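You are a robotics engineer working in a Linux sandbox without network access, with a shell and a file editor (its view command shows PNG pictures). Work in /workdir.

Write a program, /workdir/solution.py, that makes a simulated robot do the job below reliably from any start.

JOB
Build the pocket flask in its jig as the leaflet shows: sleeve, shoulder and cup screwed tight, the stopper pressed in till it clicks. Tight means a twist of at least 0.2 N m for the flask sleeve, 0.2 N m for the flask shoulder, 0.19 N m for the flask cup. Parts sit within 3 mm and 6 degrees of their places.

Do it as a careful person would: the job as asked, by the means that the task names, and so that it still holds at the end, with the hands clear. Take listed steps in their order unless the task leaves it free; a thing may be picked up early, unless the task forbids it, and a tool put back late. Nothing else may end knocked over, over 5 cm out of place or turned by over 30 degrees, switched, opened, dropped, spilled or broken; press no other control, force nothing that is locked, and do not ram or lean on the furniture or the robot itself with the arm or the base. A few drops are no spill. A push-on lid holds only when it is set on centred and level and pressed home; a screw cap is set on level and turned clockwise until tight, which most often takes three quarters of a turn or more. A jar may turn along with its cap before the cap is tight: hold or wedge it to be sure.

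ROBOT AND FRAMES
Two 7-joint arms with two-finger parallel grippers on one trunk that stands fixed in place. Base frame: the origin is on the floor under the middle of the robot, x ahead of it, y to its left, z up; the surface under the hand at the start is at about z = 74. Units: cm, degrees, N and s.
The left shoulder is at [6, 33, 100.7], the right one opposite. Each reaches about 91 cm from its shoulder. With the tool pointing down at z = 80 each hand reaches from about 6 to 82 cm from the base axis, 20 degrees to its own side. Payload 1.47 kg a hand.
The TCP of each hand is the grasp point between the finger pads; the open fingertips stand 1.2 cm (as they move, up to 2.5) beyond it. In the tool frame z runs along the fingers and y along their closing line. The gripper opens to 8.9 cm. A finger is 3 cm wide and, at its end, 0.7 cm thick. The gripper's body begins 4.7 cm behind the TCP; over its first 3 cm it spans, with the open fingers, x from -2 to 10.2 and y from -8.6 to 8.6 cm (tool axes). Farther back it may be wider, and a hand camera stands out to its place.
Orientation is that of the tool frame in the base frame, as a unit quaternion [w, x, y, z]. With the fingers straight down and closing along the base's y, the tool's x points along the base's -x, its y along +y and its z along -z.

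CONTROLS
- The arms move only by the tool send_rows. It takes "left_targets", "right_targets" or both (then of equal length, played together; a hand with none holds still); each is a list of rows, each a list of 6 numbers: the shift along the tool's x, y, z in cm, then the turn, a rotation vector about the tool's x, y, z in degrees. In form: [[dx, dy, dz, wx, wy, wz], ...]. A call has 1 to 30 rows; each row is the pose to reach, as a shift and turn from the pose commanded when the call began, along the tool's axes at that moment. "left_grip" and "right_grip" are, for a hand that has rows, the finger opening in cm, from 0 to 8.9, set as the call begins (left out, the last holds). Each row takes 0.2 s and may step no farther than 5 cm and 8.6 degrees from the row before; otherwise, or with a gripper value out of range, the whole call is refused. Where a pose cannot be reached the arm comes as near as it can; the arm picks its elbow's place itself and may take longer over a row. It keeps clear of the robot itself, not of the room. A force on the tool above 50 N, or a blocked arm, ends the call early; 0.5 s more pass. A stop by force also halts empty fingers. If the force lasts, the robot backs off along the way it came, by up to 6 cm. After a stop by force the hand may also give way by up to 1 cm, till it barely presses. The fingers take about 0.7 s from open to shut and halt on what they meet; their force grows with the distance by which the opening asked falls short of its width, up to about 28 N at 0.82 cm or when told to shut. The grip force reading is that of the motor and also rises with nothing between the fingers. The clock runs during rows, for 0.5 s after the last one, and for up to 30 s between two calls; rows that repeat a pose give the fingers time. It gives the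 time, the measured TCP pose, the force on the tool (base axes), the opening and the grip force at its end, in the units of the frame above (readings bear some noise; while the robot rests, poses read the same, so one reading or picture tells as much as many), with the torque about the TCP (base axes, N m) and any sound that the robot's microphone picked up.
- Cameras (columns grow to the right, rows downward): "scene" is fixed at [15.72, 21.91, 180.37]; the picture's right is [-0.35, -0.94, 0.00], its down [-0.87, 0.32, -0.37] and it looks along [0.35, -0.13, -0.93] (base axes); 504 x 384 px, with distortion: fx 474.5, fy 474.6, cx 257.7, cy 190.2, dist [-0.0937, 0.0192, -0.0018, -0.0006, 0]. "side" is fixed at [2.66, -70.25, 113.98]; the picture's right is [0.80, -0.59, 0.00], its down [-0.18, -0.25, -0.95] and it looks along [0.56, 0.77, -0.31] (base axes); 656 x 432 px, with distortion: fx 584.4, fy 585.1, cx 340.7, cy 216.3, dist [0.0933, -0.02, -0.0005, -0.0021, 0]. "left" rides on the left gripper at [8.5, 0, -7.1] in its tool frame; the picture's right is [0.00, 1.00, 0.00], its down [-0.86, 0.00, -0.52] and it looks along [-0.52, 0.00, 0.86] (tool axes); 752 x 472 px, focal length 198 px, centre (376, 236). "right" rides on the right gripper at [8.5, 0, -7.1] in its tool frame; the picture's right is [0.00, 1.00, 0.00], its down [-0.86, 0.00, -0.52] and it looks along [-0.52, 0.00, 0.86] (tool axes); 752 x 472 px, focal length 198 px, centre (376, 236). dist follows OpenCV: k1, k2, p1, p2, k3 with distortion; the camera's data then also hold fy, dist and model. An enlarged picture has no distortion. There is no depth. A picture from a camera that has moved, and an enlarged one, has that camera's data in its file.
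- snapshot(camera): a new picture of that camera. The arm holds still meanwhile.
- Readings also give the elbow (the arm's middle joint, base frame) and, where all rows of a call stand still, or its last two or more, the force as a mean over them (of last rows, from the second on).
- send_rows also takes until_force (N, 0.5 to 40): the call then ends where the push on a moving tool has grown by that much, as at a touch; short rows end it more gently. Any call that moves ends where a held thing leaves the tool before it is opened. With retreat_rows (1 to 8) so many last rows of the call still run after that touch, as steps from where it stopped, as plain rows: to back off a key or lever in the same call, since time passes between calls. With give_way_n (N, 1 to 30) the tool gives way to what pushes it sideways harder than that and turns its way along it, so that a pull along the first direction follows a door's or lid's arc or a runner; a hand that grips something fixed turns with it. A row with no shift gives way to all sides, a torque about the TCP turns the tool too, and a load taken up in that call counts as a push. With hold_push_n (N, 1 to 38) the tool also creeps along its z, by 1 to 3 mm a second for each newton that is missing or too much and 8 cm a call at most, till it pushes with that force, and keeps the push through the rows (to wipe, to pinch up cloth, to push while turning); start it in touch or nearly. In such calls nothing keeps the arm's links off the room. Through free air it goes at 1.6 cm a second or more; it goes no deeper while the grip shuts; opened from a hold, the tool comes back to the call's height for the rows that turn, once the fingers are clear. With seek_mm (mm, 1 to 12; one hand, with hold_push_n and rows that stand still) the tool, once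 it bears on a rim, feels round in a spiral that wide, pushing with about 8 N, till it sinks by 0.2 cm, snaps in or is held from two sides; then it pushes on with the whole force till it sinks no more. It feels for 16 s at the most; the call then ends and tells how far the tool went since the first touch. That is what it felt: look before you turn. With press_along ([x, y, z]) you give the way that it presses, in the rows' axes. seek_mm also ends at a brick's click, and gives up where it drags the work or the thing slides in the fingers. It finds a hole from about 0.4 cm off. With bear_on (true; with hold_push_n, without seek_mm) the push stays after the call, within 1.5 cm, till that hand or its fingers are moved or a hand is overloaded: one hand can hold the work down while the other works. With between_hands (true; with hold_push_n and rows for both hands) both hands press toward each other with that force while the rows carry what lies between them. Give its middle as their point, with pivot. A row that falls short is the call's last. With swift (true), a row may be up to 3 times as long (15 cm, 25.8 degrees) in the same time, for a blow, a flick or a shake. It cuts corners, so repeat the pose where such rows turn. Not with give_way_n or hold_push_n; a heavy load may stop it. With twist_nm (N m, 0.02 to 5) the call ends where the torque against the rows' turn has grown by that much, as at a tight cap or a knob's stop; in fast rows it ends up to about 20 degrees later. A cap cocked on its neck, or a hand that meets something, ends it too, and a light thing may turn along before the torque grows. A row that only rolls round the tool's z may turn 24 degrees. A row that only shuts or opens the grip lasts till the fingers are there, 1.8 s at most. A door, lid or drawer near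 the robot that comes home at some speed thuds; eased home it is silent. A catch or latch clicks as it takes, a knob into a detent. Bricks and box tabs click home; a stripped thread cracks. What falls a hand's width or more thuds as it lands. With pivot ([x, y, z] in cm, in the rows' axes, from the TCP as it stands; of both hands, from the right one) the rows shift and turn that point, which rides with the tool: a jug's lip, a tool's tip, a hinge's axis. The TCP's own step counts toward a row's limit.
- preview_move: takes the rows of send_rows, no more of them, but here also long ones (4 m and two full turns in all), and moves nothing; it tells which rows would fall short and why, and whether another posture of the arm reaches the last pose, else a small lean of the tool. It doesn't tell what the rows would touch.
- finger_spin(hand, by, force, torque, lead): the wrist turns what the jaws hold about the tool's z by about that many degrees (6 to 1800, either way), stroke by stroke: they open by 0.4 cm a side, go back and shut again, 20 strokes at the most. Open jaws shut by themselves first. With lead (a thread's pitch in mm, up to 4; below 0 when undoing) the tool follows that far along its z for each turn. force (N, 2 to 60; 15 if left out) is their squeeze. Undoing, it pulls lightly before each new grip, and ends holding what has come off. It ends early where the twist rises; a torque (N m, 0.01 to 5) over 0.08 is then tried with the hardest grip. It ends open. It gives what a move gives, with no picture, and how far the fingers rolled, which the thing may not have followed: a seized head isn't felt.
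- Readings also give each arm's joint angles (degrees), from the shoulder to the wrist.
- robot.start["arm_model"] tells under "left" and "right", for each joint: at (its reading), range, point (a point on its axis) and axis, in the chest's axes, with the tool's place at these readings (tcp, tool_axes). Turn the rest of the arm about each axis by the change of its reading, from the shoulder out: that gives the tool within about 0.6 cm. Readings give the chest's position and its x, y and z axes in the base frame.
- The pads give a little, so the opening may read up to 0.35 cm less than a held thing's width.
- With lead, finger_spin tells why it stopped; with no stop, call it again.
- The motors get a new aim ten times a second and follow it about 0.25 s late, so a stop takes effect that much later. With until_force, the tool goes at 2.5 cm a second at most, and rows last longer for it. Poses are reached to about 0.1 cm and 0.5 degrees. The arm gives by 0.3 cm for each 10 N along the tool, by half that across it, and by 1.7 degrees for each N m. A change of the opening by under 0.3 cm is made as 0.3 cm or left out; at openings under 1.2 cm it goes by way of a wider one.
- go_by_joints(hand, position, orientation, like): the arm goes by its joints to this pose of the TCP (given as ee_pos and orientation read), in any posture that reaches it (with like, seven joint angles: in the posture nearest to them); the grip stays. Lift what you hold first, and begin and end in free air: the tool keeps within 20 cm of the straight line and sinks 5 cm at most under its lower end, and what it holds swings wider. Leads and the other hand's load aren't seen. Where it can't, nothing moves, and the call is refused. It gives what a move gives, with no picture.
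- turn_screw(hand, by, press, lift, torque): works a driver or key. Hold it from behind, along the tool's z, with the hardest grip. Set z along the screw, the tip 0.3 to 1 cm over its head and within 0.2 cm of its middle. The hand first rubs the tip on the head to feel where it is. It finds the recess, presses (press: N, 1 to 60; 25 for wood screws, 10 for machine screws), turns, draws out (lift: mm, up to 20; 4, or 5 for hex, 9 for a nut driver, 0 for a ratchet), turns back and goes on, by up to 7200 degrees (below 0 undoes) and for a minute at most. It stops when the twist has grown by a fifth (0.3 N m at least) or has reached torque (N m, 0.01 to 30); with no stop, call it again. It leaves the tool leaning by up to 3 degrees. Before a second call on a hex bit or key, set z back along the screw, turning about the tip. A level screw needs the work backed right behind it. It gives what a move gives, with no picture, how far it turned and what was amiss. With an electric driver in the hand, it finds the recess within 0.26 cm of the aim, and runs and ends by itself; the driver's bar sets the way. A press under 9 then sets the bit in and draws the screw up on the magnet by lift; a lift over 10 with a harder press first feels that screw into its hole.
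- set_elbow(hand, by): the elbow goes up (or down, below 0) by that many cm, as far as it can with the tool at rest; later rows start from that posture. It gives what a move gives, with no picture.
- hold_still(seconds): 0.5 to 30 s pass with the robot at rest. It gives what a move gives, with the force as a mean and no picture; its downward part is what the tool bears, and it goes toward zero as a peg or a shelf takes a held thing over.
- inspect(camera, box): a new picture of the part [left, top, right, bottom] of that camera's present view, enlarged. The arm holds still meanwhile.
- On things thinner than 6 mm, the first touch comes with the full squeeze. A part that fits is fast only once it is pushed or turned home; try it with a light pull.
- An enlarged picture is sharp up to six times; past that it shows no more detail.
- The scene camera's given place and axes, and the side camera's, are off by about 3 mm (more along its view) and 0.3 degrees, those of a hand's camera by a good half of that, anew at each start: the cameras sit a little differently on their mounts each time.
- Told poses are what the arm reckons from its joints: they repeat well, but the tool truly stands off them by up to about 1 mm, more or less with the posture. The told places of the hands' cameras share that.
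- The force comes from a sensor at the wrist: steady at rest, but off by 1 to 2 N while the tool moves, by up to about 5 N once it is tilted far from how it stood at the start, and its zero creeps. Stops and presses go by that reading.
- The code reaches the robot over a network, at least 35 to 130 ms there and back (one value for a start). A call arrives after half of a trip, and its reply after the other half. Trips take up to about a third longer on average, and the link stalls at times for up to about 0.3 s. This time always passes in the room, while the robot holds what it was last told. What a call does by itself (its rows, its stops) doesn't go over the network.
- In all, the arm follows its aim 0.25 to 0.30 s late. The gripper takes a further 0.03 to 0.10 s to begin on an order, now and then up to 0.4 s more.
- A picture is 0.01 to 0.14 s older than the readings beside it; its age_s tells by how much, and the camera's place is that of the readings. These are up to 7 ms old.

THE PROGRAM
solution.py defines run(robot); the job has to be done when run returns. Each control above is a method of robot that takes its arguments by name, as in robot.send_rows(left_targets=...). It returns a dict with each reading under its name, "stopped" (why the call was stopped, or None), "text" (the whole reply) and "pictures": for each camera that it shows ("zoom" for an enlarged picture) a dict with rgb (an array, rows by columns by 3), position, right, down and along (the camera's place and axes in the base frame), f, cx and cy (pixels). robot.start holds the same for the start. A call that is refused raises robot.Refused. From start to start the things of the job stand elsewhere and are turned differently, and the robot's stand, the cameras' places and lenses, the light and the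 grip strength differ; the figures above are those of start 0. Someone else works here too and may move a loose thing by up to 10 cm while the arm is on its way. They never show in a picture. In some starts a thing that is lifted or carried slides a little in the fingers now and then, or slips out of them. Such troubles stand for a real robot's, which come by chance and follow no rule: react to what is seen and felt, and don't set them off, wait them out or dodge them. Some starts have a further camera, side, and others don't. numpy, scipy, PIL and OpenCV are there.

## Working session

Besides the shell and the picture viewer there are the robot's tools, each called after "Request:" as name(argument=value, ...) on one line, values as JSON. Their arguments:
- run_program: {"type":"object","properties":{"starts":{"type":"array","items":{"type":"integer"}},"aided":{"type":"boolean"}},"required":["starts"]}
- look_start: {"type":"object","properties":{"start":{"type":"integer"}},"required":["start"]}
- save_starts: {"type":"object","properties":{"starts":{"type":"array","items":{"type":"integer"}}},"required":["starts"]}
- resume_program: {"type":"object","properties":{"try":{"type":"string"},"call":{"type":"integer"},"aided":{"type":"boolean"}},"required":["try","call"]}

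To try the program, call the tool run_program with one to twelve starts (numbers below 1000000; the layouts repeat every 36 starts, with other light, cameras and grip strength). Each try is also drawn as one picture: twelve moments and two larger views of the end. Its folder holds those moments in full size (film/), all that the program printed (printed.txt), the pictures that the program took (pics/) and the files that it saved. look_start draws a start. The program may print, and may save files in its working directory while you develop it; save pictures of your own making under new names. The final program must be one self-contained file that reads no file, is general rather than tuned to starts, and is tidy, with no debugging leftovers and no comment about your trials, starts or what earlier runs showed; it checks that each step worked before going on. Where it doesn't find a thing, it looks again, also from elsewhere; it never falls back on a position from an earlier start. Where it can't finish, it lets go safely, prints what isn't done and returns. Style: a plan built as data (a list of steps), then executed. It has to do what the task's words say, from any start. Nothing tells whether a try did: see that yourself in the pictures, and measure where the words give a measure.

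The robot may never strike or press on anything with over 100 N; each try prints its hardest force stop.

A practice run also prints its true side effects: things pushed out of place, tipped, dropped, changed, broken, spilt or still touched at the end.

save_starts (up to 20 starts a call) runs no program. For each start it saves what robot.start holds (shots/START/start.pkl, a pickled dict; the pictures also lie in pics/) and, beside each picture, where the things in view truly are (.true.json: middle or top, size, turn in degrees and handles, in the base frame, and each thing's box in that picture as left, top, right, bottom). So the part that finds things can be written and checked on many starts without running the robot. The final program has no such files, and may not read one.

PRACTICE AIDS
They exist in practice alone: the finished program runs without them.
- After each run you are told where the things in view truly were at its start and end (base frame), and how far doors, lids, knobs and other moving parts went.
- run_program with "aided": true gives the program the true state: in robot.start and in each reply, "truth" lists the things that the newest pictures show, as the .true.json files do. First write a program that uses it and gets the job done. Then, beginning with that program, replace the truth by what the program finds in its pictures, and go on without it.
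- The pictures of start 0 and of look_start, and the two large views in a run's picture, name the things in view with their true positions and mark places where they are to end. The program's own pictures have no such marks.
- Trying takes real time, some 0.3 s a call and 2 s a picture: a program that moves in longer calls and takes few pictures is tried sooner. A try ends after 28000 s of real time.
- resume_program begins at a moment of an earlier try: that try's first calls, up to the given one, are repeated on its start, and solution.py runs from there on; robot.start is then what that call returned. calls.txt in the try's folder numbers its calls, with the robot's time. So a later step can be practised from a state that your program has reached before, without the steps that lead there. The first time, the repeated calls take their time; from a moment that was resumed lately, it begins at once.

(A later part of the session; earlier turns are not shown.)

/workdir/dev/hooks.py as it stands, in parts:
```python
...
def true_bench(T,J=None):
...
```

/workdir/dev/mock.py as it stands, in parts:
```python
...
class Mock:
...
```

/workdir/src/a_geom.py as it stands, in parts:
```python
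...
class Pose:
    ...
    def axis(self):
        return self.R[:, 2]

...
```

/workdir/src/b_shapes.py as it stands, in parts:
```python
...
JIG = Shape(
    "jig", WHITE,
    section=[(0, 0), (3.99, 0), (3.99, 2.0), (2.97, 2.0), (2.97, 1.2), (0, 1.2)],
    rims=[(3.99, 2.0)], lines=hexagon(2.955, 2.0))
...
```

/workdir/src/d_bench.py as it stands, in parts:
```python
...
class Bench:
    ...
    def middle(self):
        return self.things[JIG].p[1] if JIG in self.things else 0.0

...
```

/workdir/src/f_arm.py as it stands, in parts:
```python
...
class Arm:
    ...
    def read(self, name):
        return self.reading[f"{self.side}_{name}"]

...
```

```bash
cd /workdir && cat src/d_bench.py src/f_arm.py
```

```text
# ---------------------------------------------------------------- room for the hand

LEAFLET_SLOPE, LEAFLET_HEIGHT = np.radians(58), 27.0
PLATE = 0.8                 # the thickness of the plates under the jig and the stands
CELL = 0.2                  # the bench is mapped in cells of this size, as far as the arms reach
CELLS = np.stack(np.meshgrid(np.arange(22, 98, CELL), np.arange(-62, 74, CELL), BENCH, indexing="ij"), -1)[:, :, 0]


def box_points(low, high, gap):
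    """Points along the twelve edges of a box."""
    points = []
    for corner in product(*zip(low, high)):
        for k in np.flatnonzero(corner == low):
            count = int((high[k] - low[k]) / gap) + 2
            points.append(corner + np.outer(np.linspace(0, high[k] - low[k], count), np.eye(3)[k]))
    return np.concatenate(points)


def hand_balls(opening):
    """The hand, its camera and the wrist as rows of x, y, z and radius in the tool frame."""
    boxes = list(hand_boxes(opening)) + [np.array([(6.9, -1.3, -9.5), (10.2, 1.3, -6.4)])]
    edges = np.concatenate([box_points(low, high, 0.8 if high[2] > 0 else 3.0) for low, high in boxes])
    edges = np.unique(edges.round(2), axis=0)
    round_ones = [(6.5, 0, -9.8, 0.9), (4.5, 0, -11.3, 0.9), (0, 0, -15, 5), (0, 0, -20, 5.5), (0, 0, -24.7, 7.5)]
    return np.r_[np.c_[edges, np.zeros(len(edges))], round_ones]


def load_balls(shape, grasp):
    """A held part, in the same form."""
    heights = np.linspace(0, shape.height, int(shape.height / 3) + 2)
    points = grasp([shape.radius * outward + z * Z for outward in compass(12) for z in heights])
    return np.c_[points, np.zeros(len(points))]


@dataclass
class Bench:
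    """What is known to stand where."""
    things: dict = field(default_factory=dict)      # shape: pose
    wall: float = np.inf    # y of the wall on the left
    rack: float = -np.inf   # y at which the tall things on the right begin
    leaflet: float = np.inf     # x of the leaflet's foot
    flat: np.ndarray = None     # over CELLS: how far it is to the plates and to the bench's edge
    shunned: tuple = ()     # stances from which taking a part went wrong

    @property
    def middle(self):
        return self.things[JIG].p[1] if JIG in self.things else 0.0

    @property
    def stack(self):
        """The jig and what stands on it."""
        return [shape for shape in self.things if self.on_jig(shape)]

    @property
    def top(self):
        return max(shape.top(self.things[shape]) for shape in self.stack)

    def on_jig(self, shape):
        return shape in self.things and np.linalg.norm((self.things[shape].p - self.things[JIG].p)[:2]) < 2.5

    def having(self, things):
        """The bench as it would be with these things at these poses."""
        return replace(self, things={**self.things, **things})

    def without(self, part):
        return replace(self, things={shape: pose for shape, pose in self.things.items() if shape is not part})

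    def stands(self, part):
        return part in self.things and self.things[part].axis[2] > 0.7

    def near(self, point, without):
        """The parts that could hide what is at this point."""
        return [(shape, pose) for shape, pose in self.things.items() if shape in PARTS and shape is not without
                and shape.distance(pose.inverse(point)) < 8]

    def within(self, arm, point):
        """Whether a point lies on this arm's side of the bench, so that the other arm is out of its way."""
        return arm.sign * (point[1] - self.middle) > -9

    def from_plates(self, points):
        return sample(self.flat, (points[..., 1::-1] - CELLS[0, 0, 1::-1]) / CELL) if self.flat is not None else np.inf

    def room(self, poses, balls, skip=(), doubt=0.0):
        """For each tool pose, the least distance of the balls from all things but those to skip.

        With doubt, the loose things count as if they might have been moved that far."""
        points = np.array([pose(balls[:, :3]) for pose in poses])
        x, y, z = points[..., 0], points[..., 1], points[..., 2] - BENCH
        gaps = [self.wall - 1.5 - y, np.maximum(y - self.rack, z - 21),
                np.maximum((self.leaflet - x) * np.sin(LEAFLET_SLOPE) + z * np.cos(LEAFLET_SLOPE), z - LEAFLET_HEIGHT),
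                np.where(balls[:, 2] < -3, z - 1.2, np.inf),
                np.maximum(self.from_plates(points), 6 * (z - PLATE))]
        for shape, pose in self.things.items():
            if shape not in skip:
                gap = shape.distance(pose.inverse(points))
                if doubt and shape in PARTS and not self.on_jig(shape):
                    gap = np.maximum(gap - doubt, points[..., 2] - shape.top(pose))
                gaps.append(gap)
        return (np.min(gaps, axis=0) - balls[:, 3]).min(1)


# ---------------------------------------------------------------- the arms

UPPER_ARM, FOREARM, WRIST_OFFSET, TOOL_LENGTH = 29.77, 35.12, 7.6, 24.7
STRETCH = 64.3              # the wrist's farthest distance from the shoulder


class Chain:
    """An arm's joints, to foresee where its elbow goes."""

    def __init__(self, model, chest):
        self.at, self.range = np.array(model["at"]), np.array(model["range"])
        self.points, self.axes = np.array(model["point"]) + chest, unit(np.array(model["axis"]))
        self.tool = Pose(np.array(model["tcp"]) + chest, Rotation.from_matrix(np.transpose(model["tool_axes"])).as_matrix())

    def forward(self, joints):
        """The tool's pose, the joints' places and the Jacobian, in which a radian counts as 20 cm."""
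        link, points, axes = Pose(np.zeros(3)), [], []
        for point, axis, angle in zip(self.points, self.axes, joints - self.at):
            points.append(link(point))
            axes.append(link.R @ axis)
            link = link @ Pose(np.zeros(3)).turned(axis * angle, point)
        tool, points, axes = link @ self.tool, np.array(points), np.array(axes)
        return tool, points, np.c_[np.cross(axes, tool.p - points), 20 * axes].T

    def track(self, joints, pose):
        """The joints after they have followed the tool to a pose nearby with the least motion."""
        for _ in range(20):
            tool, _, jacobian = self.forward(joints)
            miss = np.r_[pose.p - tool.p, 20 * cv2.Rodrigues(pose.R @ tool.R.T)[0].ravel()]
            if np.linalg.norm(miss) < 0.02:
                break
            step = np.degrees(jacobian.T @ np.linalg.solve(jacobian @ jacobian.T + np.eye(6), miss))
            joints = joints + step / max(1, np.abs(step).max() / 6)
        return joints

    def swings(self, joints):
        """Other postures for the same tool pose, with the elbow swung to either side."""
        tool, _, jacobian = self.forward(joints)
        for sign in (1, -1):
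            swung, way = joints, sign * np.linalg.svd(jacobian)[2][-1]
            for _ in range(7):
                swung = self.track(swung + 14 * way, tool)
                free = np.linalg.svd(self.forward(swung)[2])[2][-1]
                way = free * np.sign(free @ way)
                yield swung


class Arm:
    def __init__(self, robot, side):
        self.robot, self.side = robot, side
        self.sign = 1 if side == "left" else -1
        self.chain = Chain(robot.start["arm_model"][side], robot.start["chest position"])
        self.shoulder = self.chain.points[0]
        self.outermost = abs(self.shoulder[1]) + 2 if side == "left" else np.inf    # for elbow and wrist
        self.mount, self.axis = CAMERA_AT, None     # the camera in the tool frame; the jig as this arm finds it
        self.reading, self.heard = robot.start, ""
        self.aim = self.pose        # the pose last commanded, from which rows are counted

    def read(self, name):
        return self.reading[f"{self.side}_{name}"]

    @property
    def pose(self):
        w, x, y, z = self.read("orientation")
        return Pose(np.array(self.read("ee_pos")), Rotation.from_quat([x, y, z, w]).as_matrix())

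    @property
    def opening(self):
        return self.read("gripper_width")

    @property
    def force(self):
        return np.array(self.reading.get(self.side + "_mean force", self.read("force")))

    @property
    def stance(self):
        """The commanded pose, with its yaw counted as the last joint stands."""
        yaw = heading(self.aim.R[:, 1]) - 90
        tilt = np.degrees(np.arctan2(self.aim.R[2, 0], -self.aim.R[2, 2]))
        middle = heading(self.aim.p - self.shoulder) + 180 + self.sign * self.read("joint angles")[6]
        return Stance(self.aim.p, middle + wrap(yaw - middle), tilt)

    def unwound(self, stance):
        """The same stance with the yaw that the last joint reaches without passing its stop."""
        middle = heading(stance.p - self.shoulder) + 180
        return Stance(stance.p, middle + wrap(stance.yaw - middle), stance.tilt)

    def posture(self, pose):
        """With the elbow up: the wrist as seen from the shoulder, and the way of the forearm."""
        knuckle = forearm = pose.p - TOOL_LENGTH * pose.axis - self.shoulder
        for _ in range(3):
            wrist = knuckle - WRIST_OFFSET * unit(forearm - (forearm @ pose.axis) * pose.axis)
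            length, way = np.linalg.norm(wrist), unit(wrist)
            cosine = (FOREARM ** 2 + length ** 2 - UPPER_ARM ** 2) / (2 * FOREARM * length)
            bend = np.arccos(np.clip(cosine, -1, 1)) + np.radians(12.4)
            forearm = way * np.cos(bend) - unit(Z - way[2] * way) * np.sin(bend)
        return wrist, forearm

    def strain(self, stance):
        """How near the arm comes to a limit of its joints: 0 at ease, 1 or more where it cannot stand so."""
        wrist, forearm = self.posture(stance.pose)
        local = stance.pose.R.T @ forearm
        level_twist = wrap(stance.yaw - heading(stance.p - self.shoulder) - 180)
        twist = level_twist + wrap(heading(local) - level_twist)
        length = np.linalg.norm(wrist)
        return max(0, 1 + (length - STRETCH) / 2.5, 1 + (23 - length) / 5,
                   1 + (max(abs(twist), abs(level_twist)) - 160) / 30, 1 + (abs(twist - level_twist) - 75) / 30,
                   1 + (20 - angle_between(local, Z)) / 15,
                   1 + (self.sign * (wrist + self.shoulder)[1] - self.outermost - 1.5) / 4)

    def drawn_in(self, stance, limit):
        """The stance, brought toward the shoulder if the wrist would be farther away than the limit."""
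        wrist, _ = self.posture(stance.pose)
        excess = np.hypot(*wrist[:2]) - np.sqrt(max(limit ** 2 - wrist[2] ** 2, 0))
        return stance.shifted(-max(excess, 0) * unit(wrist * [1, 1, 0]))

    def ask(self, control, **arguments):
        try:
            reply = getattr(self.robot, control)(**arguments)
        except self.robot.Refused as refusal:
            raise Trouble(str(refusal)) from None
        self.heard += str(reply.get("heard") or "")
        return reply

    def call(self, control, **arguments):
        """Runs a control that leaves the tool at rest."""
        self.reading = self.ask(control, hand=self.side, **arguments)
        self.aim = self.pose

    def take_posture(self, joints):
        """Sets the arm to the posture nearest to these joint angles; the tool stays where it is."""
        with suppress(Trouble):
            self.call("go_by_joints", position=self.read("ee_pos"), orientation=self.read("orientation"), like=joints)

    def send(self, poses, grip=None, **options):
        """Plays poses as rows; returns why the call was stopped, if it was."""
        steps = [self.aim.inverse @ pose for pose in poses]
        options[self.side + "_targets"] = [
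            np.r_[step.p, Rotation.from_matrix(step.R).as_rotvec(degrees=True)].tolist() for step in steps]
        if grip is not None:
            options[self.side + "_grip"] = float(np.clip(grip, 0, 8.9))
        self.reading = self.ask("send_rows", **options)
        stopped = self.reading["stopped"]
        self.aim, now = poses[-1], self.pose
        astray = stopped or "hold_push_n" in options or np.linalg.norm(now.p - self.aim.p) > 0.3
        trust = 1.0 if astray else 0.25 if np.linalg.norm(self.force) < 3 else 0.0
        twist = Rotation.from_matrix(now.R @ self.aim.R.T).as_rotvec(degrees=True)
        self.aim = Pose(self.aim.p + trust * (now.p - self.aim.p), turn(trust * twist) @ self.aim.R)
        return stopped

    def line(self, *stops, step=3.6, start=None):
        """Stances in even steps through the stops, from the start or from where the tool stands."""
        stances = [start or self.stance]
        for stop in map(self.unwound, stops):
            last = np.r_[stances[-1].p, stances[-1].yaw, stances[-1].tilt]
            way = np.r_[stop.p, stop.yaw, stop.tilt] - last
            count = int(np.ceil(max(np.linalg.norm(way[:3]) / step, np.linalg.norm(way[3:]) / 7.5)))
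            stances += [Stance(s[:3], *s[3:]) for s in last + np.outer(np.arange(1, count + 1), way) / max(count, 1)]
        return stances[1:] or stances

    def unease(self, joints, poses):
        """Along a way from this posture: 1 or more with the elbow far out, a joint near its stop or two joints in line."""
        worst = []
        for pose in poses:
            joints = self.chain.track(joints, pose)
            elbow, wrist = self.chain.forward(joints)[1][3:5] - self.shoulder
            aside = abs(unit(np.cross(wrist, Z)) @ elbow)
            margin = np.minimum(joints - self.chain.range[:, 0], self.chain.range[:, 1] - joints).min()
            outward = self.sign * (elbow + self.shoulder)[1] - self.outermost
            worst.append(max(aside / 12, 1 + outward / 3, 1 + (8 - margin) / 30, 1 + (12 - abs(joints[5])) / 20,
                             1 + (35 - np.hypot(joints[1], abs(joints[2]) - 90)) / 30))
        return np.array(worst)

    def ease_elbow(self, poses):
        """Swings the elbow if the way ahead calls for it; tells how many of the poses are then safe to play."""
        joints = np.array(self.read("joint angles"))
        unease = self.unease(joints, poses)
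        if unease.max() > 1:
            ways = [(self.unease(swung, [self.aim] + poses), swung) for swung in self.chain.swings(joints)]
            eased, swung = min(ways, key=lambda way: np.maximum(way[0], 0.7).mean() + 3 * max(way[0][:6].max(), 1))
            if np.maximum(eased, 1).mean() < np.maximum(unease, 1).mean() - 0.002 or eased.max() < 1:
                self.take_posture(swung.tolist())
                unease = self.unease(np.array(self.read("joint angles")), poses)
        return max(3, int(np.argmax(np.r_[unease > max(1, unease[0]), True])))

    def follow(self, stances, grip=None, ease=False, **options):
        """Goes through the stances and comes to rest."""
        poses = [stance.pose for stance in stances]
        while poses:
            count = self.ease_elbow(poses[:28]) if ease else 28
            now, poses = poses[:count], poses[count:]
            stopped = self.send(now + now[-1:] * 2, grip, **options)
            if stopped:
                raise Trouble(stopped)

    def move(self, *stops, grip=None, step=3.6):
        self.follow(self.line(*stops, step=step), grip)

    def feel(self, goal, force=3.0, step=0.25):
        """Goes slowly to the goal, allowing for how the tool stands off its aim; tells whether it touched."""
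        way = goal - self.pose.p
        count = int(np.clip(np.ceil(np.linalg.norm(way) / step), 1, 28))
        poses = [self.aim.shifted(way * (k + 1) / count) for k in range(count)]
        return bool(self.send(poses + poses[-1:] * 2, until_force=force))

    def bear(self, force, rows, **options):
        """Presses straight down and then rests where that has brought the tool."""
        if not self.send([self.aim] * rows, hold_push_n=force, press_along=(self.aim.R.T @ -Z).tolist(), **options):
            self.take_posture(self.read("joint angles"))

    def grip(self, opening):
        self.send([self.aim] * 4, opening)

    def look(self, point=None, radius=None):
        """A picture from the hand's camera: all it sees, or enlarged round a ball at this point."""
        if point is None:
            shot = self.ask("snapshot", camera=self.side)["pictures"][self.side]
        else:
            local = CAMERA_AXES @ (self.pose.inverse(point) - CAMERA_AT)
            stretch = np.linalg.norm(local) / local[2]
            half = np.clip(FOCAL * radius * stretch / local[2], 40, 235) * MIDDLE / MIDDLE[1]
            middle = np.clip(MIDDLE + FOCAL * local[:2] / local[2], half, 2 * MIDDLE - half)
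            box = [int(v) for v in np.r_[middle - half, middle + half]]
            shot = self.ask("inspect", camera=self.side, box=box)["pictures"]["zoom"]
        return Picture(shot, self.pose.p, self.opening, self.mount)
```

```bash
cd /workdir && cat dev/mock.py dev/mock_extra.py dev/hooks.py dev/e8.py dev/spy.py dev/build.sh
```

```text
# ideal robot with stubbed sight: exercises the logic and watches elbows, wrists and clearances
import sys,os,pickle,json,glob,time,numpy as np
os.makedirs('/tmp/mock',exist_ok=True); os.chdir('/tmp/mock')
G={}; exec(compile(open('/workdir/solution.py').read(),'solution.py','exec'),G); globals().update({k:v for k,v in G.items() if k[0]!='_'})
def truth(s):
    T={}
    for f in sorted(glob.glob(f'/workdir/shots/{s}/pics/*.true.json')):
        for t in json.load(open(f))['things']: T[t['name']]=t
    return T
class Mock:
    class Refused(Exception): pass
    def __init__(s,n):
        s.start=pickle.load(open(f'/workdir/shots/{n}/start.pkl','rb')); s.T=truth(n); s.start['truth']=list(s.T.values()); s.r={k:v for k,v in s.start.items() if k!='pictures'}
        s.arm={h:Arm(s,h) for h in('left','right')}; s.pose={h:a.pose for h,a in s.arm.items()}; s.j={h:np.array(s.start[h+'_joint angles']) for h in s.arm}
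        s.rows=0; s.swings=0; s.worst=dict(elbow=-99,q6=99,margin=99,miss=0,gap=99); s.where={}; s.n=0
        s.wall=s.T['carrying ring']['centre'][1]+24.6+54
    def out(s,**k):
        s.n+=1
        for h,p in s.pose.items():
            x,y,z,w=Rotation.from_matrix(p.R).as_quat(); s.r[h+'_ee_pos']=p.p.tolist(); s.r[h+'_orientation']=[w,x,y,z]; s.r[h+'_joint angles']=s.j[h].tolist()
        return {**s.r,'stopped':None,**k}
    def bad(s,key,v,sign):
        if sign*v>sign*s.worst[key]:
            s.worst[key]=round(float(v),1); f=sys._getframe(2); names=[]
            while f:
                if f.f_code.co_filename=='solution.py' and f.f_code.co_name not in('call','send','follow','move','run','build','fit'): names.append(f.f_code.co_name)
                if 'step' in f.f_locals and hasattr(f.f_locals['step'],'part'): part=f.f_locals['step'].part.name.split()[-1]; names.append('') if 0 else None; s.part=part
                f=f.f_back
            s.where[key]=getattr(s,'part','')+':'+'/'.join(names[:2])
    def send_rows(s,**k):
        h='left' if 'left_targets' in k else 'right'; p0=s.pose[h]; rows=k[h+'_targets']; assert 1<=len(rows)<=30; last=p0; c=s.arm[h].chain
        o='right' if h=='left' else 'left'
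        for r in rows:
            p=p0@Pose(np.array(r[:3]),turn(r[3:])); d=last.inverse@p
            assert np.linalg.norm(d.p)<=5 and np.linalg.norm(Rotation.from_matrix(d.R).as_rotvec(degrees=True))<=8.6,('row too long',d.p)
            last=p; j=s.j[h]=c.track(s.j[h],p); t,pts,_=c.forward(j); s.rows+=1
            if h=='left': s.bad('elbow',pts[3][1]-s.wall,1)
            s.bad('q6',abs(j[5]),-1); s.bad('margin',np.minimum(j-c.range[:,0],c.range[:,1]-j).min(),-1); s.bad('miss',np.linalg.norm(t.p-p.p),1)
            A=p(HB[:,:3]); B=s.pose[o](HB[:,:3]); s.bad('gap',(np.linalg.norm(A[:,None]-B,axis=-1)-HB[:,3]-HB[:,3:]).min(),-1)
        s.pose[h]=last
        if h+'_grip' in k:
            g=k[h+'_grip']; s.r[h+'_gripper_width']=g+.9 if all(np.allclose(r,0,atol=1e-6) for r in rows) and g<s.r[h+'_gripper_width']-2 else g
        return s.out(**({'heard':'snap'} if k.get('hold_push_n',0)>20 else {}))
    def go_by_joints(s,hand,position,orientation,like=None): s.j[hand]=np.array(like); s.swings+=1; return s.out()
    def finger_spin(s,hand,**k): return s.out(**{'stopped':'the twist at the wrist rose','fingers rolled':530})
    def shot(s,h):
        if h not in s.pose: return dict(rgb=np.zeros((8,8,3),np.uint8))
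        A=CAMERA_AXES@s.pose[h].R.T; return dict(rgb=np.zeros((472,752,3),np.uint8),right=A[0],down=A[1],along=A[2],f=198,cx=376,cy=236)
    def snapshot(s,camera): return {'pictures':{camera:s.shot(camera)}}
    def inspect(s,camera,box): assert 0<=box[0]<box[2]<=752 and 0<=box[1]<box[3]<=472,box; return {'pictures':{'zoom':s.shot(camera)}}
HB=hand_balls(6)[::12]; HB=np.r_[HB,hand_balls(6)[-5:]]
G['search']=lambda picture,shape,pose,*a,**k:(pose,1.); G['refine']=lambda pictures,shape,pose,*a,**k:Fit(pose,1.); G['keep']=lambda *a:None
if os.path.exists('/workdir/dev/mock_extra.py'): exec(open('/workdir/dev/mock_extra.py').read())
for n in map(int,sys.argv[1:]):
    open('log.txt','w'); m=Mock(n); t=time.time(); G['run'](m)
    print(n,'calls',m.n,'rows',m.rows,'swings',m.swings,'%.0fs'%(time.time()-t),' '.join(f'{k} {v}({m.where[k]})' if {'elbow':v>-13,'q6':v<12,'margin':v<5,'miss':v>.3,'gap':v<4}[k] else '' for k,v in m.worst.items()),open('log.txt').read().split('\n')[-2][:80],flush=True)
def _rb(pics,known,wanted=None,doubted=()):
    b=true_bench(dict(m.T)); b.things.update(known); return b
G['_read']=_rb
from PIL import Image
_refine=refine; _kept=[0]; _spy=[None]
def refine(pictures,shape,pose,slides,pivots=(),others=(),reach=0.14):
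    f=_refine(pictures,shape,pose,slides,pivots,others,reach)
    import sys; who=sys._getframe(1).f_code.co_name
    if _spy[0] is not None and who!='_quiet' and not who.startswith(('find','<','survey','verify')):
        pic=pictures[0]; _kept[0]+=1; nm='k%03d_%03d_%s_%s'%(_kept[0],_spy[0].n,shape.name.replace(' ','_').replace("'",''),who)
        log('    fit',nm,'moved',f.pose.p-pose.p,'tilt %.1f yaw %.1f match %.2f'%(angle_between(f.pose.axis,pose.axis),heading(f.pose.R[:,0]),f.match))
        N=[(a.name,b.p,b.R) for a,b in [(shape,f.pose)]+list(others)]
        pickle.dump((pic.rgb if not getattr(pic,'_saved',None) else pic._saved,{k:(v if k!='tool' else (v.p,v.R)) for k,v in pic.__dict__.items() if k not in('rgb','_slopes')},N),open(nm+'.pkl','wb'))
        if not getattr(pic,'_saved',None): pic._saved=nm+'.pkl'
    return f
def _note(s,*a): log(' [%d %.0fs]'%(s.robot.n,max(x.reading['time_s'] for x in s.arms)),*a)
Builder.note=_note
def _peek(s,step,tag):
    if not s.robot.truth: return
    S=step.part; c=s.jig([0,0,step.seat+S.height/2]); rad=max(4,S.height/2+2)
    sc=s.robot.start['pictures'].get('side')
    if sc is None: s.robot.snapshot(camera='scene')
    else:
        d=c-sc['position']; z=d@sc['along']; x=d@sc['right']/z; y=d@sc['down']/z; r2=x*x+y*y; k=1+sc['dist'][0]*r2+sc['dist'][1]*r2*r2
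        u=sc['cx']+sc['f']*x*k; v=sc['cy']+sc['f']*y*k; hh=max(36,sc['f']*rad/z); W,H=sc['rgb'].shape[1::-1]; hw=hh*W/H
        u=np.clip(u,hw,W-hw); v=np.clip(v,hh,H-hh)
        z=s.robot.inspect(camera='side',box=[int(u-hw),int(v-hh),int(u+hw),int(v+hh)])['pictures']['zoom']
        Image.fromarray(z['rgb']).save('side_%03d_%s_%s.png'%(s.robot.n,S.name.split()[-1],tag))
    t=s.robot.truth[S.name if S is not LINER else 'slim glass liner']
    s.note('TRUTH',tag,S.name,t['centre'],t['yaw'],'tilt',t['tilt'],t['foot_top_z'])
Builder.peek=_peek
def tpose(S,t):
    c=np.array(t['centre'])
    if S is RING: return Pose(np.r_[c[:2]+[0,1.05],75.95],turn(t['yaw']*Z))
    if t['tilt']>45:
        R=turn(t['yaw']*Z)@turn(90*Y); return Pose(np.r_[c[:2],74+S.radius]-R[:,2]*S.height/2,R)
    return Pose(np.r_[c[:2],t['foot_top_z'][0]],turn((t['yaw']+30*(S is FOOT))*Z))
def true_bench(T,J=None):
    T['glass liner']=T['slim glass liner']
    if J is None: J=np.r_[np.array(T['carrying ring']['centre'][:2])+[-6.05,24.6],74]
    th={JIG:Pose(J),STAND:Pose(J+[5,16.3,0])}
    for st in PLAN: th[st.part]=tpose(st.part,T[st.part.name])
    m=np.ones(CELLS.shape[:2],np.uint8); d=CELLS-J
    for x0,x1,y0,y1 in((-5.7,5.7,-5.7,5.7),(1,9,12.3,20.3),(2,10,-30,-12),(-95,-24,-95,95)): m[(d[...,0]>x0)&(d[...,0]<x1)&(d[...,1]>y0)&(d[...,1]<y1)]=0
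    f=(ndimage.distance_transform_edt(m)*CELL).astype(np.float32)
    return Bench(th,J[1]+54,J[1]-49,J[0]+21,f)
def keep(name,pics,extra=None):
    pickle.dump(([{k:(v if k!='tool' else (v.p,v.R)) for k,v in p.__dict__.items() if k!='_slopes'} for p in pics],extra),open(name+'.pkl','wb'))
survey_note=lambda c,things:_found.append('%s %.2f'%(c.shape.name.split()[-1][:5],c.scores.max()))
_found=[]; _read=read_bench
def read_bench(pics,known,wanted=None,doubted=()):
    keep('survey%03d'%_spy[0].n,pics,dict(_spy[0].truth)); _found.clear(); b=_read(pics,known,wanted,doubted); J=b.things[JIG].p
    log('SURVEY',J[:2],'wall %.1f rack %.1f leaflet %.1f'%(b.wall-J[1],b.rack-J[1],b.leaflet-J[0]),*_found)
    log('   ',*['%s%s%s'%(S.name.split()[-1][:5],S.middle(p).round(1),'' if p.axis[2]>.7 else p.axis.round(1)) for S,p in b.things.items() if S in PARTS and S not in known])
    return b
_run=run
def run(robot):
    _spy[0]=Spy(robot); _run(_spy[0]); log('END')
import pickle, time
np.set_printoptions(precision=3,suppress=True,linewidth=220)
def log(*a):
    with open('log.txt','a') as f: print(*a,file=f)
class Spy:
    def __init__(s,robot):
        s._r=robot; s.Refused=robot.Refused; s.start=robot.start; s.n=0; s.k=0; s.truth={}
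        s._keep('start',{},robot.start)
    def _keep(s,name,k,r):
        d={a:b for a,b in r.items() if a!='pictures'}
        d['pictures']={c:{a:b for a,b in p.items() if a!='rgb'} for c,p in r.get('pictures',{}).items()}
        for t in r.get('truth') or []: s.truth[t['name']]=t
        with open('trace.pkl','ab') as f: pickle.dump((s.n,name,k,d),f)
    def __getattr__(s,name):
        def call(**k):
            r=getattr(s._r,name)(**k); s.n+=1; s._keep(name,k,r); return r
        return call
#!/bin/bash
# usage: build.sh tail.py
cd /workdir; cat src/[a-y]_*.py dev/spy.py dev/hooks.py "$1" > solution.py; python3 -m py_compile solution.py
```

```bash
cd /workdir && cat > dev/m29.py <<'EOF'
import sys,os,pickle,json,glob,time,numpy as np
sys.argv=sys.argv[:1]
exec(open('/workdir/dev/mock.py').read())
for n in (29,33):
    m=Mock(n); print(n,m.T['slim glass liner'],m.T['flask sleeve'])
    b=true_bench(dict(m.T)); print('jig',b.things[JIG].p)
    for S,p in b.things.items(): print('  ',S.name,S.middle(p).round(1),p.axis.round(2))
EOF
python3 dev/m29.py; ls runs | tail -20
```

```text
29 {'name': 'slim glass liner', 'centre': [58.3, 14.9, 76.3], 'size': [4.6, 4.6, 12.5], 'yaw': 95.0, 'tilt': 90, 'foot_top_z': [73.1, 79.5], 'box': [276, 208, 331, 235]} {'name': 'flask sleeve', 'centre': [48.1, 20.5, 77.0], 'size': [5.9, 5.9, 13.4], 'yaw': 152.0, 'tilt': 90, 'foot_top_z': [72.9, 81.0], 'box': [235, 195, 273, 241]}
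jig [66.45 -1.   74.  ]
   jig [66.4 -1.  75. ] [0. 0. 1.]
   round stand [71.4 15.3 75.4] [0. 0. 1.]
   flask foot [ 60.3 -10.6  75.6] [0. 0. 1.]
   foot spring [ 81.  -18.2  74.8] [0. 0. 1.]
   liner cushion [53.2 34.4 75.1] [0. 0. 1.]
   glass liner [58.3 14.9 76.3] [-0.09  1.    0.  ]
   spacer ring [66.8 24.3 74.6] [0. 0. 1.]
   flask sleeve [48.1 20.5 76.9] [-0.88  0.47  0.  ]
   neck seal [59.8  8.9 74.4] [0. 0. 1.]
   flask shoulder [57.9  1.5 76. ] [0. 0. 1.]
   carrying ring [ 72.5 -24.6  76.2] [0. 0. 1.]
   flask stopper [ 54.6 -31.1  75.3] [0. 0. 1.]
   inner beaker [76.5 -9.2 75.3] [0. 0. 1.]
   flask cup [ 46.2 -11.5  76. ] [0. 0. 1.]
33 {'name': 'slim glass liner', 'centre': [73.1, 5.6, 76.8], 'size': [4.6, 4.6, 12.5], 'yaw': -146.0, 'tilt': 84, 'foot_top_z': [73.0, 80.5], 'box': [311, 231, 364, 251]} {'name': 'flask sleeve', 'centre': [61.1, 30.1, 76.9], 'size': [5.9, 5.9, 13.4], 'yaw': 44.0, 'tilt': 90, 'foot_top_z': [74.0, 79.9], 'box': [220, 213, 253, 249]}
jig [66.45 -1.   74.  ]
   jig [66.4 -1.  75. ] [0. 0. 1.]
   round stand [71.4 15.3 75.4] [0. 0. 1.]
   flask foot [49.1  2.3 75.6] [0. 0. 1.]
   foot spring [ 60.1 -21.7  74.8] [0. 0. 1.]
   liner cushion [53.  13.6 75.1] [0. 0. 1.]
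   glass liner [73.1  5.6 76.3] [-0.83 -0.56  0.  ]
   spacer ring [73.5 27.1 74.6] [0. 0. 1.]
   flask sleeve [61.1 30.1 76.9] [0.72 0.69 0.  ]
   neck seal [76.4  6.  74.4] [0. 0. 1.]
   flask shoulder [ 61.9 -15.4  76. ] [0. 0. 1.]
   carrying ring [ 72.5 -24.6  76.2] [0. 0. 1.]
   flask stopper [ 57.  -35.1  75.3] [0. 0. 1.]
   inner beaker [ 71.  -10.3  75.3] [0. 0. 1.]
   flask cup [ 47.6 -23.2  76. ] [0. 0. 1.]
017_start7
018_start37
018_start38
018_start48
018_start57
018_start59
018_start60
018_start62
018_start65
018_start69
018_start71
019_start101
019_start105
019_start73
019_start74
019_start84
019_start95
020_start16
021_start16
022_start16
```

```bash
cd /workdir && cat src/c_fit.py src/e_survey.py
```

```text
# ---------------------------------------------------------------- measuring in a picture

CAMERA_AT = np.array([8.5, 0.0, -7.1])
CAMERA_AXES = np.array([[0, 1, 0], [-0.8562, 0, -0.5166], [-0.5166, 0, 0.8562]])
FOCAL, MIDDLE = 198.3, np.array([376.0, 236.0])


def tip_reach(opening):
    """How far the fingertips stand beyond the TCP."""
    return float(np.interp(opening, [2, 3, 4, 5, 6, 7, 8, 8.9], [2.54, 2.52, 2.44, 2.32, 2.15, 1.93, 1.63, 1.26]))


def hand_boxes(opening):
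    """The gripper as boxes (low corner, high corner) in the tool frame, without the camera."""
    y, tip = opening / 2, tip_reach(opening)
    finger = [((-1.5, y, tip - 4.2), (1.5, y + 0.7, tip)),
              ((-0.7, y, tip - 4.2), (0.7, y + 1.45, tip - 1.0)),
              ((-1.5, y, -4.7), (1.5, y + 2.2, tip - 3.9)),
              ((-0.8, y, tip - 6.5), (0.8, y + 3.6, tip - 5.0)),
              ((-0.8, y, -9.0), (0.8, 5.7 + opening / 2.9, tip - 6.2))]
    other = [((a[0], -b[1], a[2]), (b[0], -a[1], b[2])) for a, b in finger]
    body = [((-2.1, -5.1, -7.7), (2.1, 5.1, -4.7)), ((-2.9, -5.1, -11.0), (2.9, 5.1, -7.7)),
            ((-5.8, -1.8, -11.7), (0, 1.8, -7.9))]
    return np.array(finger + other + body, float)


def sample(image, uv, outside=0):
    uv = np.asarray(uv, np.float32)
    return cv2.remap(image, uv[..., 0], uv[..., 1], cv2.INTER_LINEAR, borderValue=outside)


class Picture:
    """A picture from a hand's camera, with the pose of that hand."""

    def __init__(self, shot, tcp, opening, mount=CAMERA_AT):
        axes = np.array([shot["right"], shot["down"], shot["along"]], float)
        self.axes = Rotation.from_matrix(axes).as_matrix()
        self.tool = Pose(np.array(tcp, float), self.axes.T @ CAMERA_AXES)
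        self.eye = self.tool(mount)
        self.rgb, self.f, self.middle = shot["rgb"], shot["f"], np.array([shot["cx"], shot["cy"]])
        self.opening = opening
        self._slopes = {}

    def project(self, points):
        local = (points - self.eye) @ self.axes.T
        return self.middle + self.f * local[..., :2] / np.maximum(local[..., 2:], 0.1)

    def shows(self, points):
        """Which points lie within the frame and not behind the hand."""
        uv = self.project(points)
        inside = ((uv > 4) & (uv < np.array(self.rgb.shape[1::-1]) - 5)).all(-1)
        ray = self.tool.inverse(points) - CAMERA_AT
        ray = np.where(np.abs(ray) < 1e-6, 1e-6, ray)
        for low, high in hand_boxes(self.opening):
            a, b = (low - 0.1 - CAMERA_AT) / ray, (high + 0.1 - CAMERA_AT) / ray
            inside &= np.minimum(a, b).max(-1) > np.minimum(np.maximum(a, b).min(-1), 1)
        return inside

    def slopes(self, blur):
        """Colour gradients along columns and rows, on a scale that favours neither dark nor light."""
        if blur not in self._slopes:
            level = np.log(cv2.GaussianBlur(self.rgb.astype(np.float32), (0, 0), blur) + 25)
            self._slopes[blur] = [cv2.Sobel(level, cv2.CV_32F, dx, 1 - dx, scale=blur / 8) for dx in (1, 0)]
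        return self._slopes[blur]

    def edge_strength(self, uv, normals, blur):
        """The gradient across edges with these normals, less what runs along them."""
        gx, gy = (sample(g, uv) for g in self.slopes(blur))
        nx, ny = normals[..., :1], normals[..., 1:]
        across, along = np.linalg.norm(gx * nx + gy * ny, axis=-1), np.linalg.norm(gx * ny - gy * nx, axis=-1)
        return np.maximum(across - 1.5 * along, 0)

    def outline(self, shape, pose, others=(), gap=0.15):
        """The shape's edge points that show (in its frame), with their normals in the picture."""
        points, ways = shape.edges(pose.inverse(self.eye), gap)
        shown = self.shows(pose(points))
        for other, place in others:
            shown &= ~other.hides(place.inverse(pose(points)), place.inverse(self.eye))
        points, ways = points[shown], ways[shown]
        along = unit(self.project(pose(points + 0.01 * ways)) - self.project(pose(points)))
        return points, along[:, ::-1] * [1, -1]


@dataclass
class Fit:
    pose: Pose
    match: float            # share of the expected edges that were found in their place


def search(picture, shape, pose, shifts, turns=((0, 0, 0),), step=0.1, others=()):
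    """The best of these shifts and turns (about the shape's middle) of a pose, and its score."""
    middle = shape.middle(pose)
    blur = max(1.0, round(step * picture.f / np.linalg.norm(middle - picture.eye)) / 2)
    best, best_score = pose, 0.0
    for vector in turns:
        turned = pose.turned(vector, middle)
        points, normals = picture.outline(shape, turned, others, gap=0.3)
        if len(points) < 12:
            continue
        strength = picture.edge_strength(picture.project(turned(points) + shifts[:, None]), normals, blur)
        scores = (strength / (strength + 0.04)).mean(1)
        if scores.max() > best_score:
            best, best_score = turned.shifted(shifts[scores.argmax()]), float(scores.max())
    return best, best_score


def refine(pictures, shape, pose, slides, pivots=(), others=(), reach=0.14):
    """Draws a pose onto the edges. Slides and pivots are the ways it may move, each as long as its doubt."""
    slides, pivots = np.reshape(slides, (-1, 3)), np.reshape(pivots, (-1, 3))
    if not shape.lines:
        pivots = pivots - np.outer(pivots @ unit(pose.axis), unit(pose.axis))    # a turn about its axis does not show
    middle = shape.middle(pose)

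    def moved(x):
        return pose.turned(x[len(slides):] @ pivots, middle).shifted(x[:len(slides)] @ slides)

    def misses(x):
        at = moved(x)
        return np.concatenate([((picture.project(at(points)) - uv) * normals).sum(1) * scale
                               for picture, points, uv, normals, scale in found])

    x = np.zeros(len(slides) + len(pivots))
    for width in (reach, 0.09, 0.06, 0.05):
        found, expected = [], 0
        for picture in pictures:
            points, normals = picture.outline(shape, moved(x), others)
            if len(points) < 12:
                continue
            scale = np.linalg.norm(middle - picture.eye) / picture.f
            offsets = span(max(width / scale, 2.0) + 0.5, 0.5)
            uv = picture.project(moved(x)(points))
            strength = picture.edge_strength(uv[:, None] + offsets[:, None] * normals[:, None], normals[:, None], 1.0)
            before, here, after = strength[:, :-2], strength[:, 1:-1], strength[:, 2:]
            peaks = (here >= before) & (here > after) & (here > 0.008)
            rank = peaks * here / (here + 0.02) / (1 + (offsets[1:-1] * scale / width * 1.5) ** 2)
            rows = np.flatnonzero(peaks.any(1))
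            k = rank[rows].argmax(1)
            a, b, c = before[rows, k], here[rows, k], after[rows, k]
            offset = offsets[k + 1] + 0.25 * (a - c) / (a - 2 * b + c)
            found.append((picture, points[rows], uv[rows] + offset[:, None] * normals[rows], normals[rows], scale))
            expected += len(points)
        if sum(len(entry[1]) for entry in found) < 12:
            return Fit(pose, 0.0)
        noise = width / 4
        x = least_squares(lambda x: np.r_[misses(x) / noise, x], x, loss="cauchy").x
    return Fit(moved(x), float((np.abs(misses(x)) < 0.03).sum() / expected))


def find_askew(picture, shape, pose, others=()):
    """Fits a shape that is near a pose, but may lean or stand higher or lower."""
    leans = np.concatenate([lean * compass(count) for lean, count in ((0, 1), (8, 8), (16, 8), (24, 12), (34, 16), (44, 16))])
    guess, _ = search(picture, shape, pose, grid((X, 1.5, 0.15), (Y, 1.5, 0.15), (Z, 0.8, 0.2)), leans, 0.17, others)
    return refine([picture], shape, guess, [X, Y, Z], [5 * X, 5 * Y, 3 * Z], others)


def find_lying(picture, shape, pose, either_way, others=()):
    """Fits a shape that lies near a pose, perhaps with one end propped up."""
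    side = unit(np.cross(pose.axis, Z))
    level = laid(shape, np.r_[shape.middle(pose)[:2], BENCH], heading(pose.axis))
    starts = [way.turned(pitch * side, shape.middle(level)).shifted(np.radians(abs(pitch)) * shape.height / 2 * Z)
              for way in [level, shape.flipped(level)][:1 + either_way] for pitch in (0, 5, -5)]
    shifts = grid((level.axis, 3, 0.2), (side, 1.4, 0.14))
    guess, _ = max((search(picture, shape, start, shifts, grid((Z, 12, 3)), 0.2, others) for start in starts),
                   key=lambda found: found[1])
    guess, _ = search(picture, shape, guess, grid((level.axis, 0.3, 0.1), (side, 0.2, 0.05)), grid((Z, 2, 1)), 0.1, others)
    return refine([picture], shape, guess, [X, Y, 0.03 * Z], [3 * Z, 0.3 * side], others)


def grid(*ways):
    """All sums of steps along the given (direction, reach, step)."""
    return np.array([sum(steps) for steps in product(*[np.outer(span(r, s), way) for way, r, s in ways])])


# ---------------------------------------------------------------- finding the things on the bench

LAYER = 0.4                 # the room over the bench is mapped in layers this far apart
ON_BOSS = 1.95              # how high the carrying ring lies on its boss
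BORDER = 40                 # cells added round a layer, so that it can be shifted
MAT_BLUE_TO_RED = 1.45


def shows_mat(rgb):
    """Which pixels show the green mat."""
    red, green, blue = cv2.split(cv2.GaussianBlur(rgb.astype(np.float32), (0, 0), 1))
    return green - np.maximum(red, blue) > 0.1 * (green + 15)


def balanced(rgb):
    """The picture without the cast of the light, which the mat tells."""
    mat = rgb[shows_mat(rgb)] + 1.0
    cast = np.median(mat[:, 2] / mat[:, 0]) / MAT_BLUE_TO_RED if len(mat) else 1.0
    return (rgb * cast ** np.array([0.5, 0, -0.5])).astype(np.float32)


def likeness(rgb, colour):
    """How well each pixel agrees with a colour, from 0 to 1; its tint counts more than its brightness."""
    tint = np.log(np.array(colour, np.float32) + 12)
    off = np.log(rgb + 12) - tint
    brighter = off.mean(-1)
    return np.exp(-off.var(-1) / (0.07 + 0.2 * tint.std()) ** 2 - (brighter / 0.9) ** 2)


def edge_field(picture):
    """Edges as vectors along the bench, with their angle doubled so that both sides of an edge agree."""
    field = sum(slope * complex(*axis[:2]) for slope, axis in zip(picture.slopes(0.8), picture.axes))
    field = (field ** 2).sum(-1)
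    field /= np.abs(field) + 0.05 ** 2
    return np.dstack([field.real, field.imag]).astype(np.float32)


class Overview:
    """Pictures from above, laid over each other at each height: only what truly lies at that height agrees."""

    def __init__(self, pictures):
        self.pictures, self.colours = pictures, [balanced(picture.rgb) for picture in pictures]
        rows, columns = np.indices(pictures[0].rgb.shape[:2])
        rays = unit(np.dstack([columns - MIDDLE[0], rows - MIDDLE[1], np.full(rows.shape, FOCAL)]))
        free = pictures[0].shows(pictures[0].eye + 40 * rays @ pictures[0].axes)
        self.weight = (ndimage.binary_erosion(free, iterations=4) * rays[..., 2] ** 3).astype(np.float32)
        self._seen, self._layers = {}, {}

    def flattened(self, images, height):
        """One image for each picture, each as it lies on the cells at this height over the bench."""
        corners = np.float32([(0, 0), (99, 0), (99, 99), (0, 99)])
        for picture, image in zip(self.pictures, images):
            uv = picture.project(CELLS[0, 0] + np.c_[corners[:, ::-1] * CELL, [height] * 4])
            yield cv2.warpPerspective(image, cv2.getPerspectiveTransform(np.float32(uv), corners), CELLS.shape[1::-1])

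    def layer(self, colour, k):
        """How well the k-th layer agrees with a colour, or with None its edges."""
        if colour not in self._seen:
            self._seen[colour] = [np.atleast_3d(likeness(rgb, colour) if colour else edge_field(picture))
                                  * self.weight[..., None] for picture, rgb in zip(self.pictures, self.colours)]
        if (colour, k) not in self._layers:
            weight = sum(self.flattened([self.weight] * len(self.pictures), k * LAYER)) + 0.1
            layer = np.atleast_3d(sum(self.flattened(self._seen[colour], k * LAYER))) / weight[..., None]
            self._layers[colour, k] = np.pad(layer, [(BORDER, BORDER)] * 2 + [(0, 0)]).transpose(2, 0, 1).copy()
        return self._layers[colour, k]

    def agreement(self, colour, points, factors):
        """For each cell, the mean over the points if they are placed there."""
        rows, columns = CELLS.shape[:2]
        total = np.zeros((rows, columns), np.float32)
        for (i, j, k), factor in zip(np.round(points / [CELL, CELL, LAYER]).astype(int) + [BORDER, BORDER, 0], factors):
            for plane, share in zip(self.layer(colour, k), factor):
                total += np.float32(share) * plane[i:i + rows, j:j + columns]
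        return total / max(len(points), 1)

    def score(self, shape, pose):
        """For each cell, how well the pictures show the shape there; the pose is counted from the cell."""
        eye = pose.inverse(500 * Z)
        lowest = shape.top(pose) - 1 if shape.long and not lies(pose) else -1   # steep walls mirror the mat
        points, ways = shape.edges(eye, gap=0.4)
        points, ways, skin = pose(points), ways @ pose.R.T, pose(shape.skin(eye))
        level, skin = (np.abs(ways[:, 2]) < 0.7) & (points[:, 2] > lowest), skin[skin[:, 2] > lowest]
        doubled = 2 * np.arctan2(ways[level, 1], ways[level, 0])
        edges = self.agreement(None, points[level], -np.c_[np.cos(doubled), np.sin(doubled)])
        return np.maximum(edges, 0) * self.agreement(shape.colour, skin, np.ones((len(skin), 1)))

    @cached_property
    def covered(self):
        """The cells at which no picture shows the bare green mat."""
        mats = [shows_mat(rgb) * np.sign(self.weight) for rgb in self.colours]
        return ~patches(np.max(list(self.flattened(mats, 0)), axis=0) > 0.5, 1)


def patches(mask, size):
    """What is left of a mask over the cells where a square of this size fits in."""
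    return cv2.morphologyEx(mask.astype(np.uint8), cv2.MORPH_OPEN, np.ones([int(size / CELL) | 1] * 2, np.uint8)) > 0


def distance_to(mask):
    return (CELL * ndimage.distance_transform_edt(~mask)).astype(np.float32)


def footprint(shape, pose):
    """For each cell, its distance from the shape as seen from above."""
    return shape.distance(pose.inverse(CELLS + (shape.middle(pose)[2] - BENCH) * Z))


def resting_poses(shape, any_way):
    """The ways in which a shape may rest, counted from the point under its middle; the odd ones only with any_way."""
    axes = [turn(yaw * Z) for yaw in range(0, {RING: 360, JIG: 60}.get(shape, 1), 10)]
    if any_way and not shape.long:
        axes += [standing @ turn(180 * X) for standing in axes]
    if shape.long or (any_way and shape.height > 1.5):
        axes += [turn(yaw * Z) @ turn(90 * Y) for yaw in range(0, 180 if shape is SLEEVE else 360, 5 if shape.long else 15)]
    poses = [Pose(-R[:, 2] * shape.height / 2, R) for R in axes]
    return [pose.shifted(shape.top(pose) * Z) for pose in poses]


class Candidates:
    """For each cell, the pose in which a shape is best seen there, and its score."""

    def __init__(self, overview, shape, plates, any_way):
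        self.shape, self.poses = shape, []
        self.scores, self.choice = np.zeros(plates.shape, np.float32), np.zeros(plates.shape, int)
        for pose in resting_poses(shape, any_way):
            if shape in FIXTURES:
                places = [(0, plates)]
            elif pose.axis[2] > 0.7:
                places = [(0, ~plates), (ON_BOSS if shape is RING else PLATE, 0.7 * plates)]
            else:
                places = [(0, ~plates * (1 if shape.long else 0.7))]
            for height, chance in places:
                self.poses.append(pose.shifted(height * Z))
                scores = overview.score(shape, self.poses[-1]) * chance
                self.choice[scores > self.scores] = len(self.poses) - 1
                self.scores = np.maximum(self.scores, scores)

    def best(self):
        cell = np.unravel_index(self.scores.argmax(), self.scores.shape)
        return self.poses[self.choice[cell]].shifted(CELLS[cell])

    def rule_out(self, shape, pose):
        """No two things stand in one place, but for the ring on its boss."""
        if {shape, self.shape} != {RING, BOSS}:
            self.scores[footprint(shape, pose) < self.shape.radius - 1.2] = 0


def read_bench(pictures, known, wanted=None, doubted=()):
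    """Finds the things that are not known, the wanted one however it lies, and the bounds of the bench.

    Doubted are pairs of a shape and a place at which a closer look did not find it."""
    overview, things = Overview(pictures), dict(known)
    x, y, covered = CELLS[..., 0], CELLS[..., 1], overview.covered
    solid = patches(covered, 6.4)
    plates = ndimage.binary_fill_holes(~solid) & solid
    beyond = solid & ~plates    # what is not mat and reaches out of the map
    if JIG not in things:
        jig = Candidates(overview, JIG, plates, False)
        if jig.scores.max() < 0.15:
            raise Trouble("the jig does not show")
        things[JIG] = jig.best()
    ahead, left = (CELLS - things[JIG].p).transpose(2, 0, 1)[:2]
    bench = Bench(things, wall=y[patches(~covered, 4)].max(initial=things[JIG].p[1]),
                  rack=y[beyond & (left < -35) & (np.abs(ahead) < 18)].max(initial=-np.inf),
                  leaflet=x[beyond & (ahead > 12) & (np.abs(left) < 25)].min(initial=np.inf))
    searches = [Candidates(overview, shape, plates, shape is wanted) for shape in FIXTURES + PARTS if shape not in things]
    for candidates in searches:
        candidates.scores *= (distance_to(beyond) > 1.5) & (x < bench.leaflet + 10)
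        for shape, pose in things.items():
            candidates.rule_out(shape, pose)
        for shape, place in doubted:
            if shape is candidates.shape:
                candidates.scores[np.linalg.norm((CELLS - place)[..., :2], axis=-1) < 2 + shape.height / 2] *= 0.7
    while searches:
        surest = max(searches, key=lambda candidates: candidates.scores.max())
        if surest.scores.max() < 0.08:
            break
        searches.remove(surest)
        things[surest.shape] = surest.best()
        for candidates in searches:
            candidates.rule_out(surest.shape, things[surest.shape])
    for shape, pose in things.items():
        if shape in PARTS:
            covered = covered & (footprint(shape, pose) > 0.8)
    bench.flat = distance_to(solid | patches(covered, 1.4))
    return bench
```

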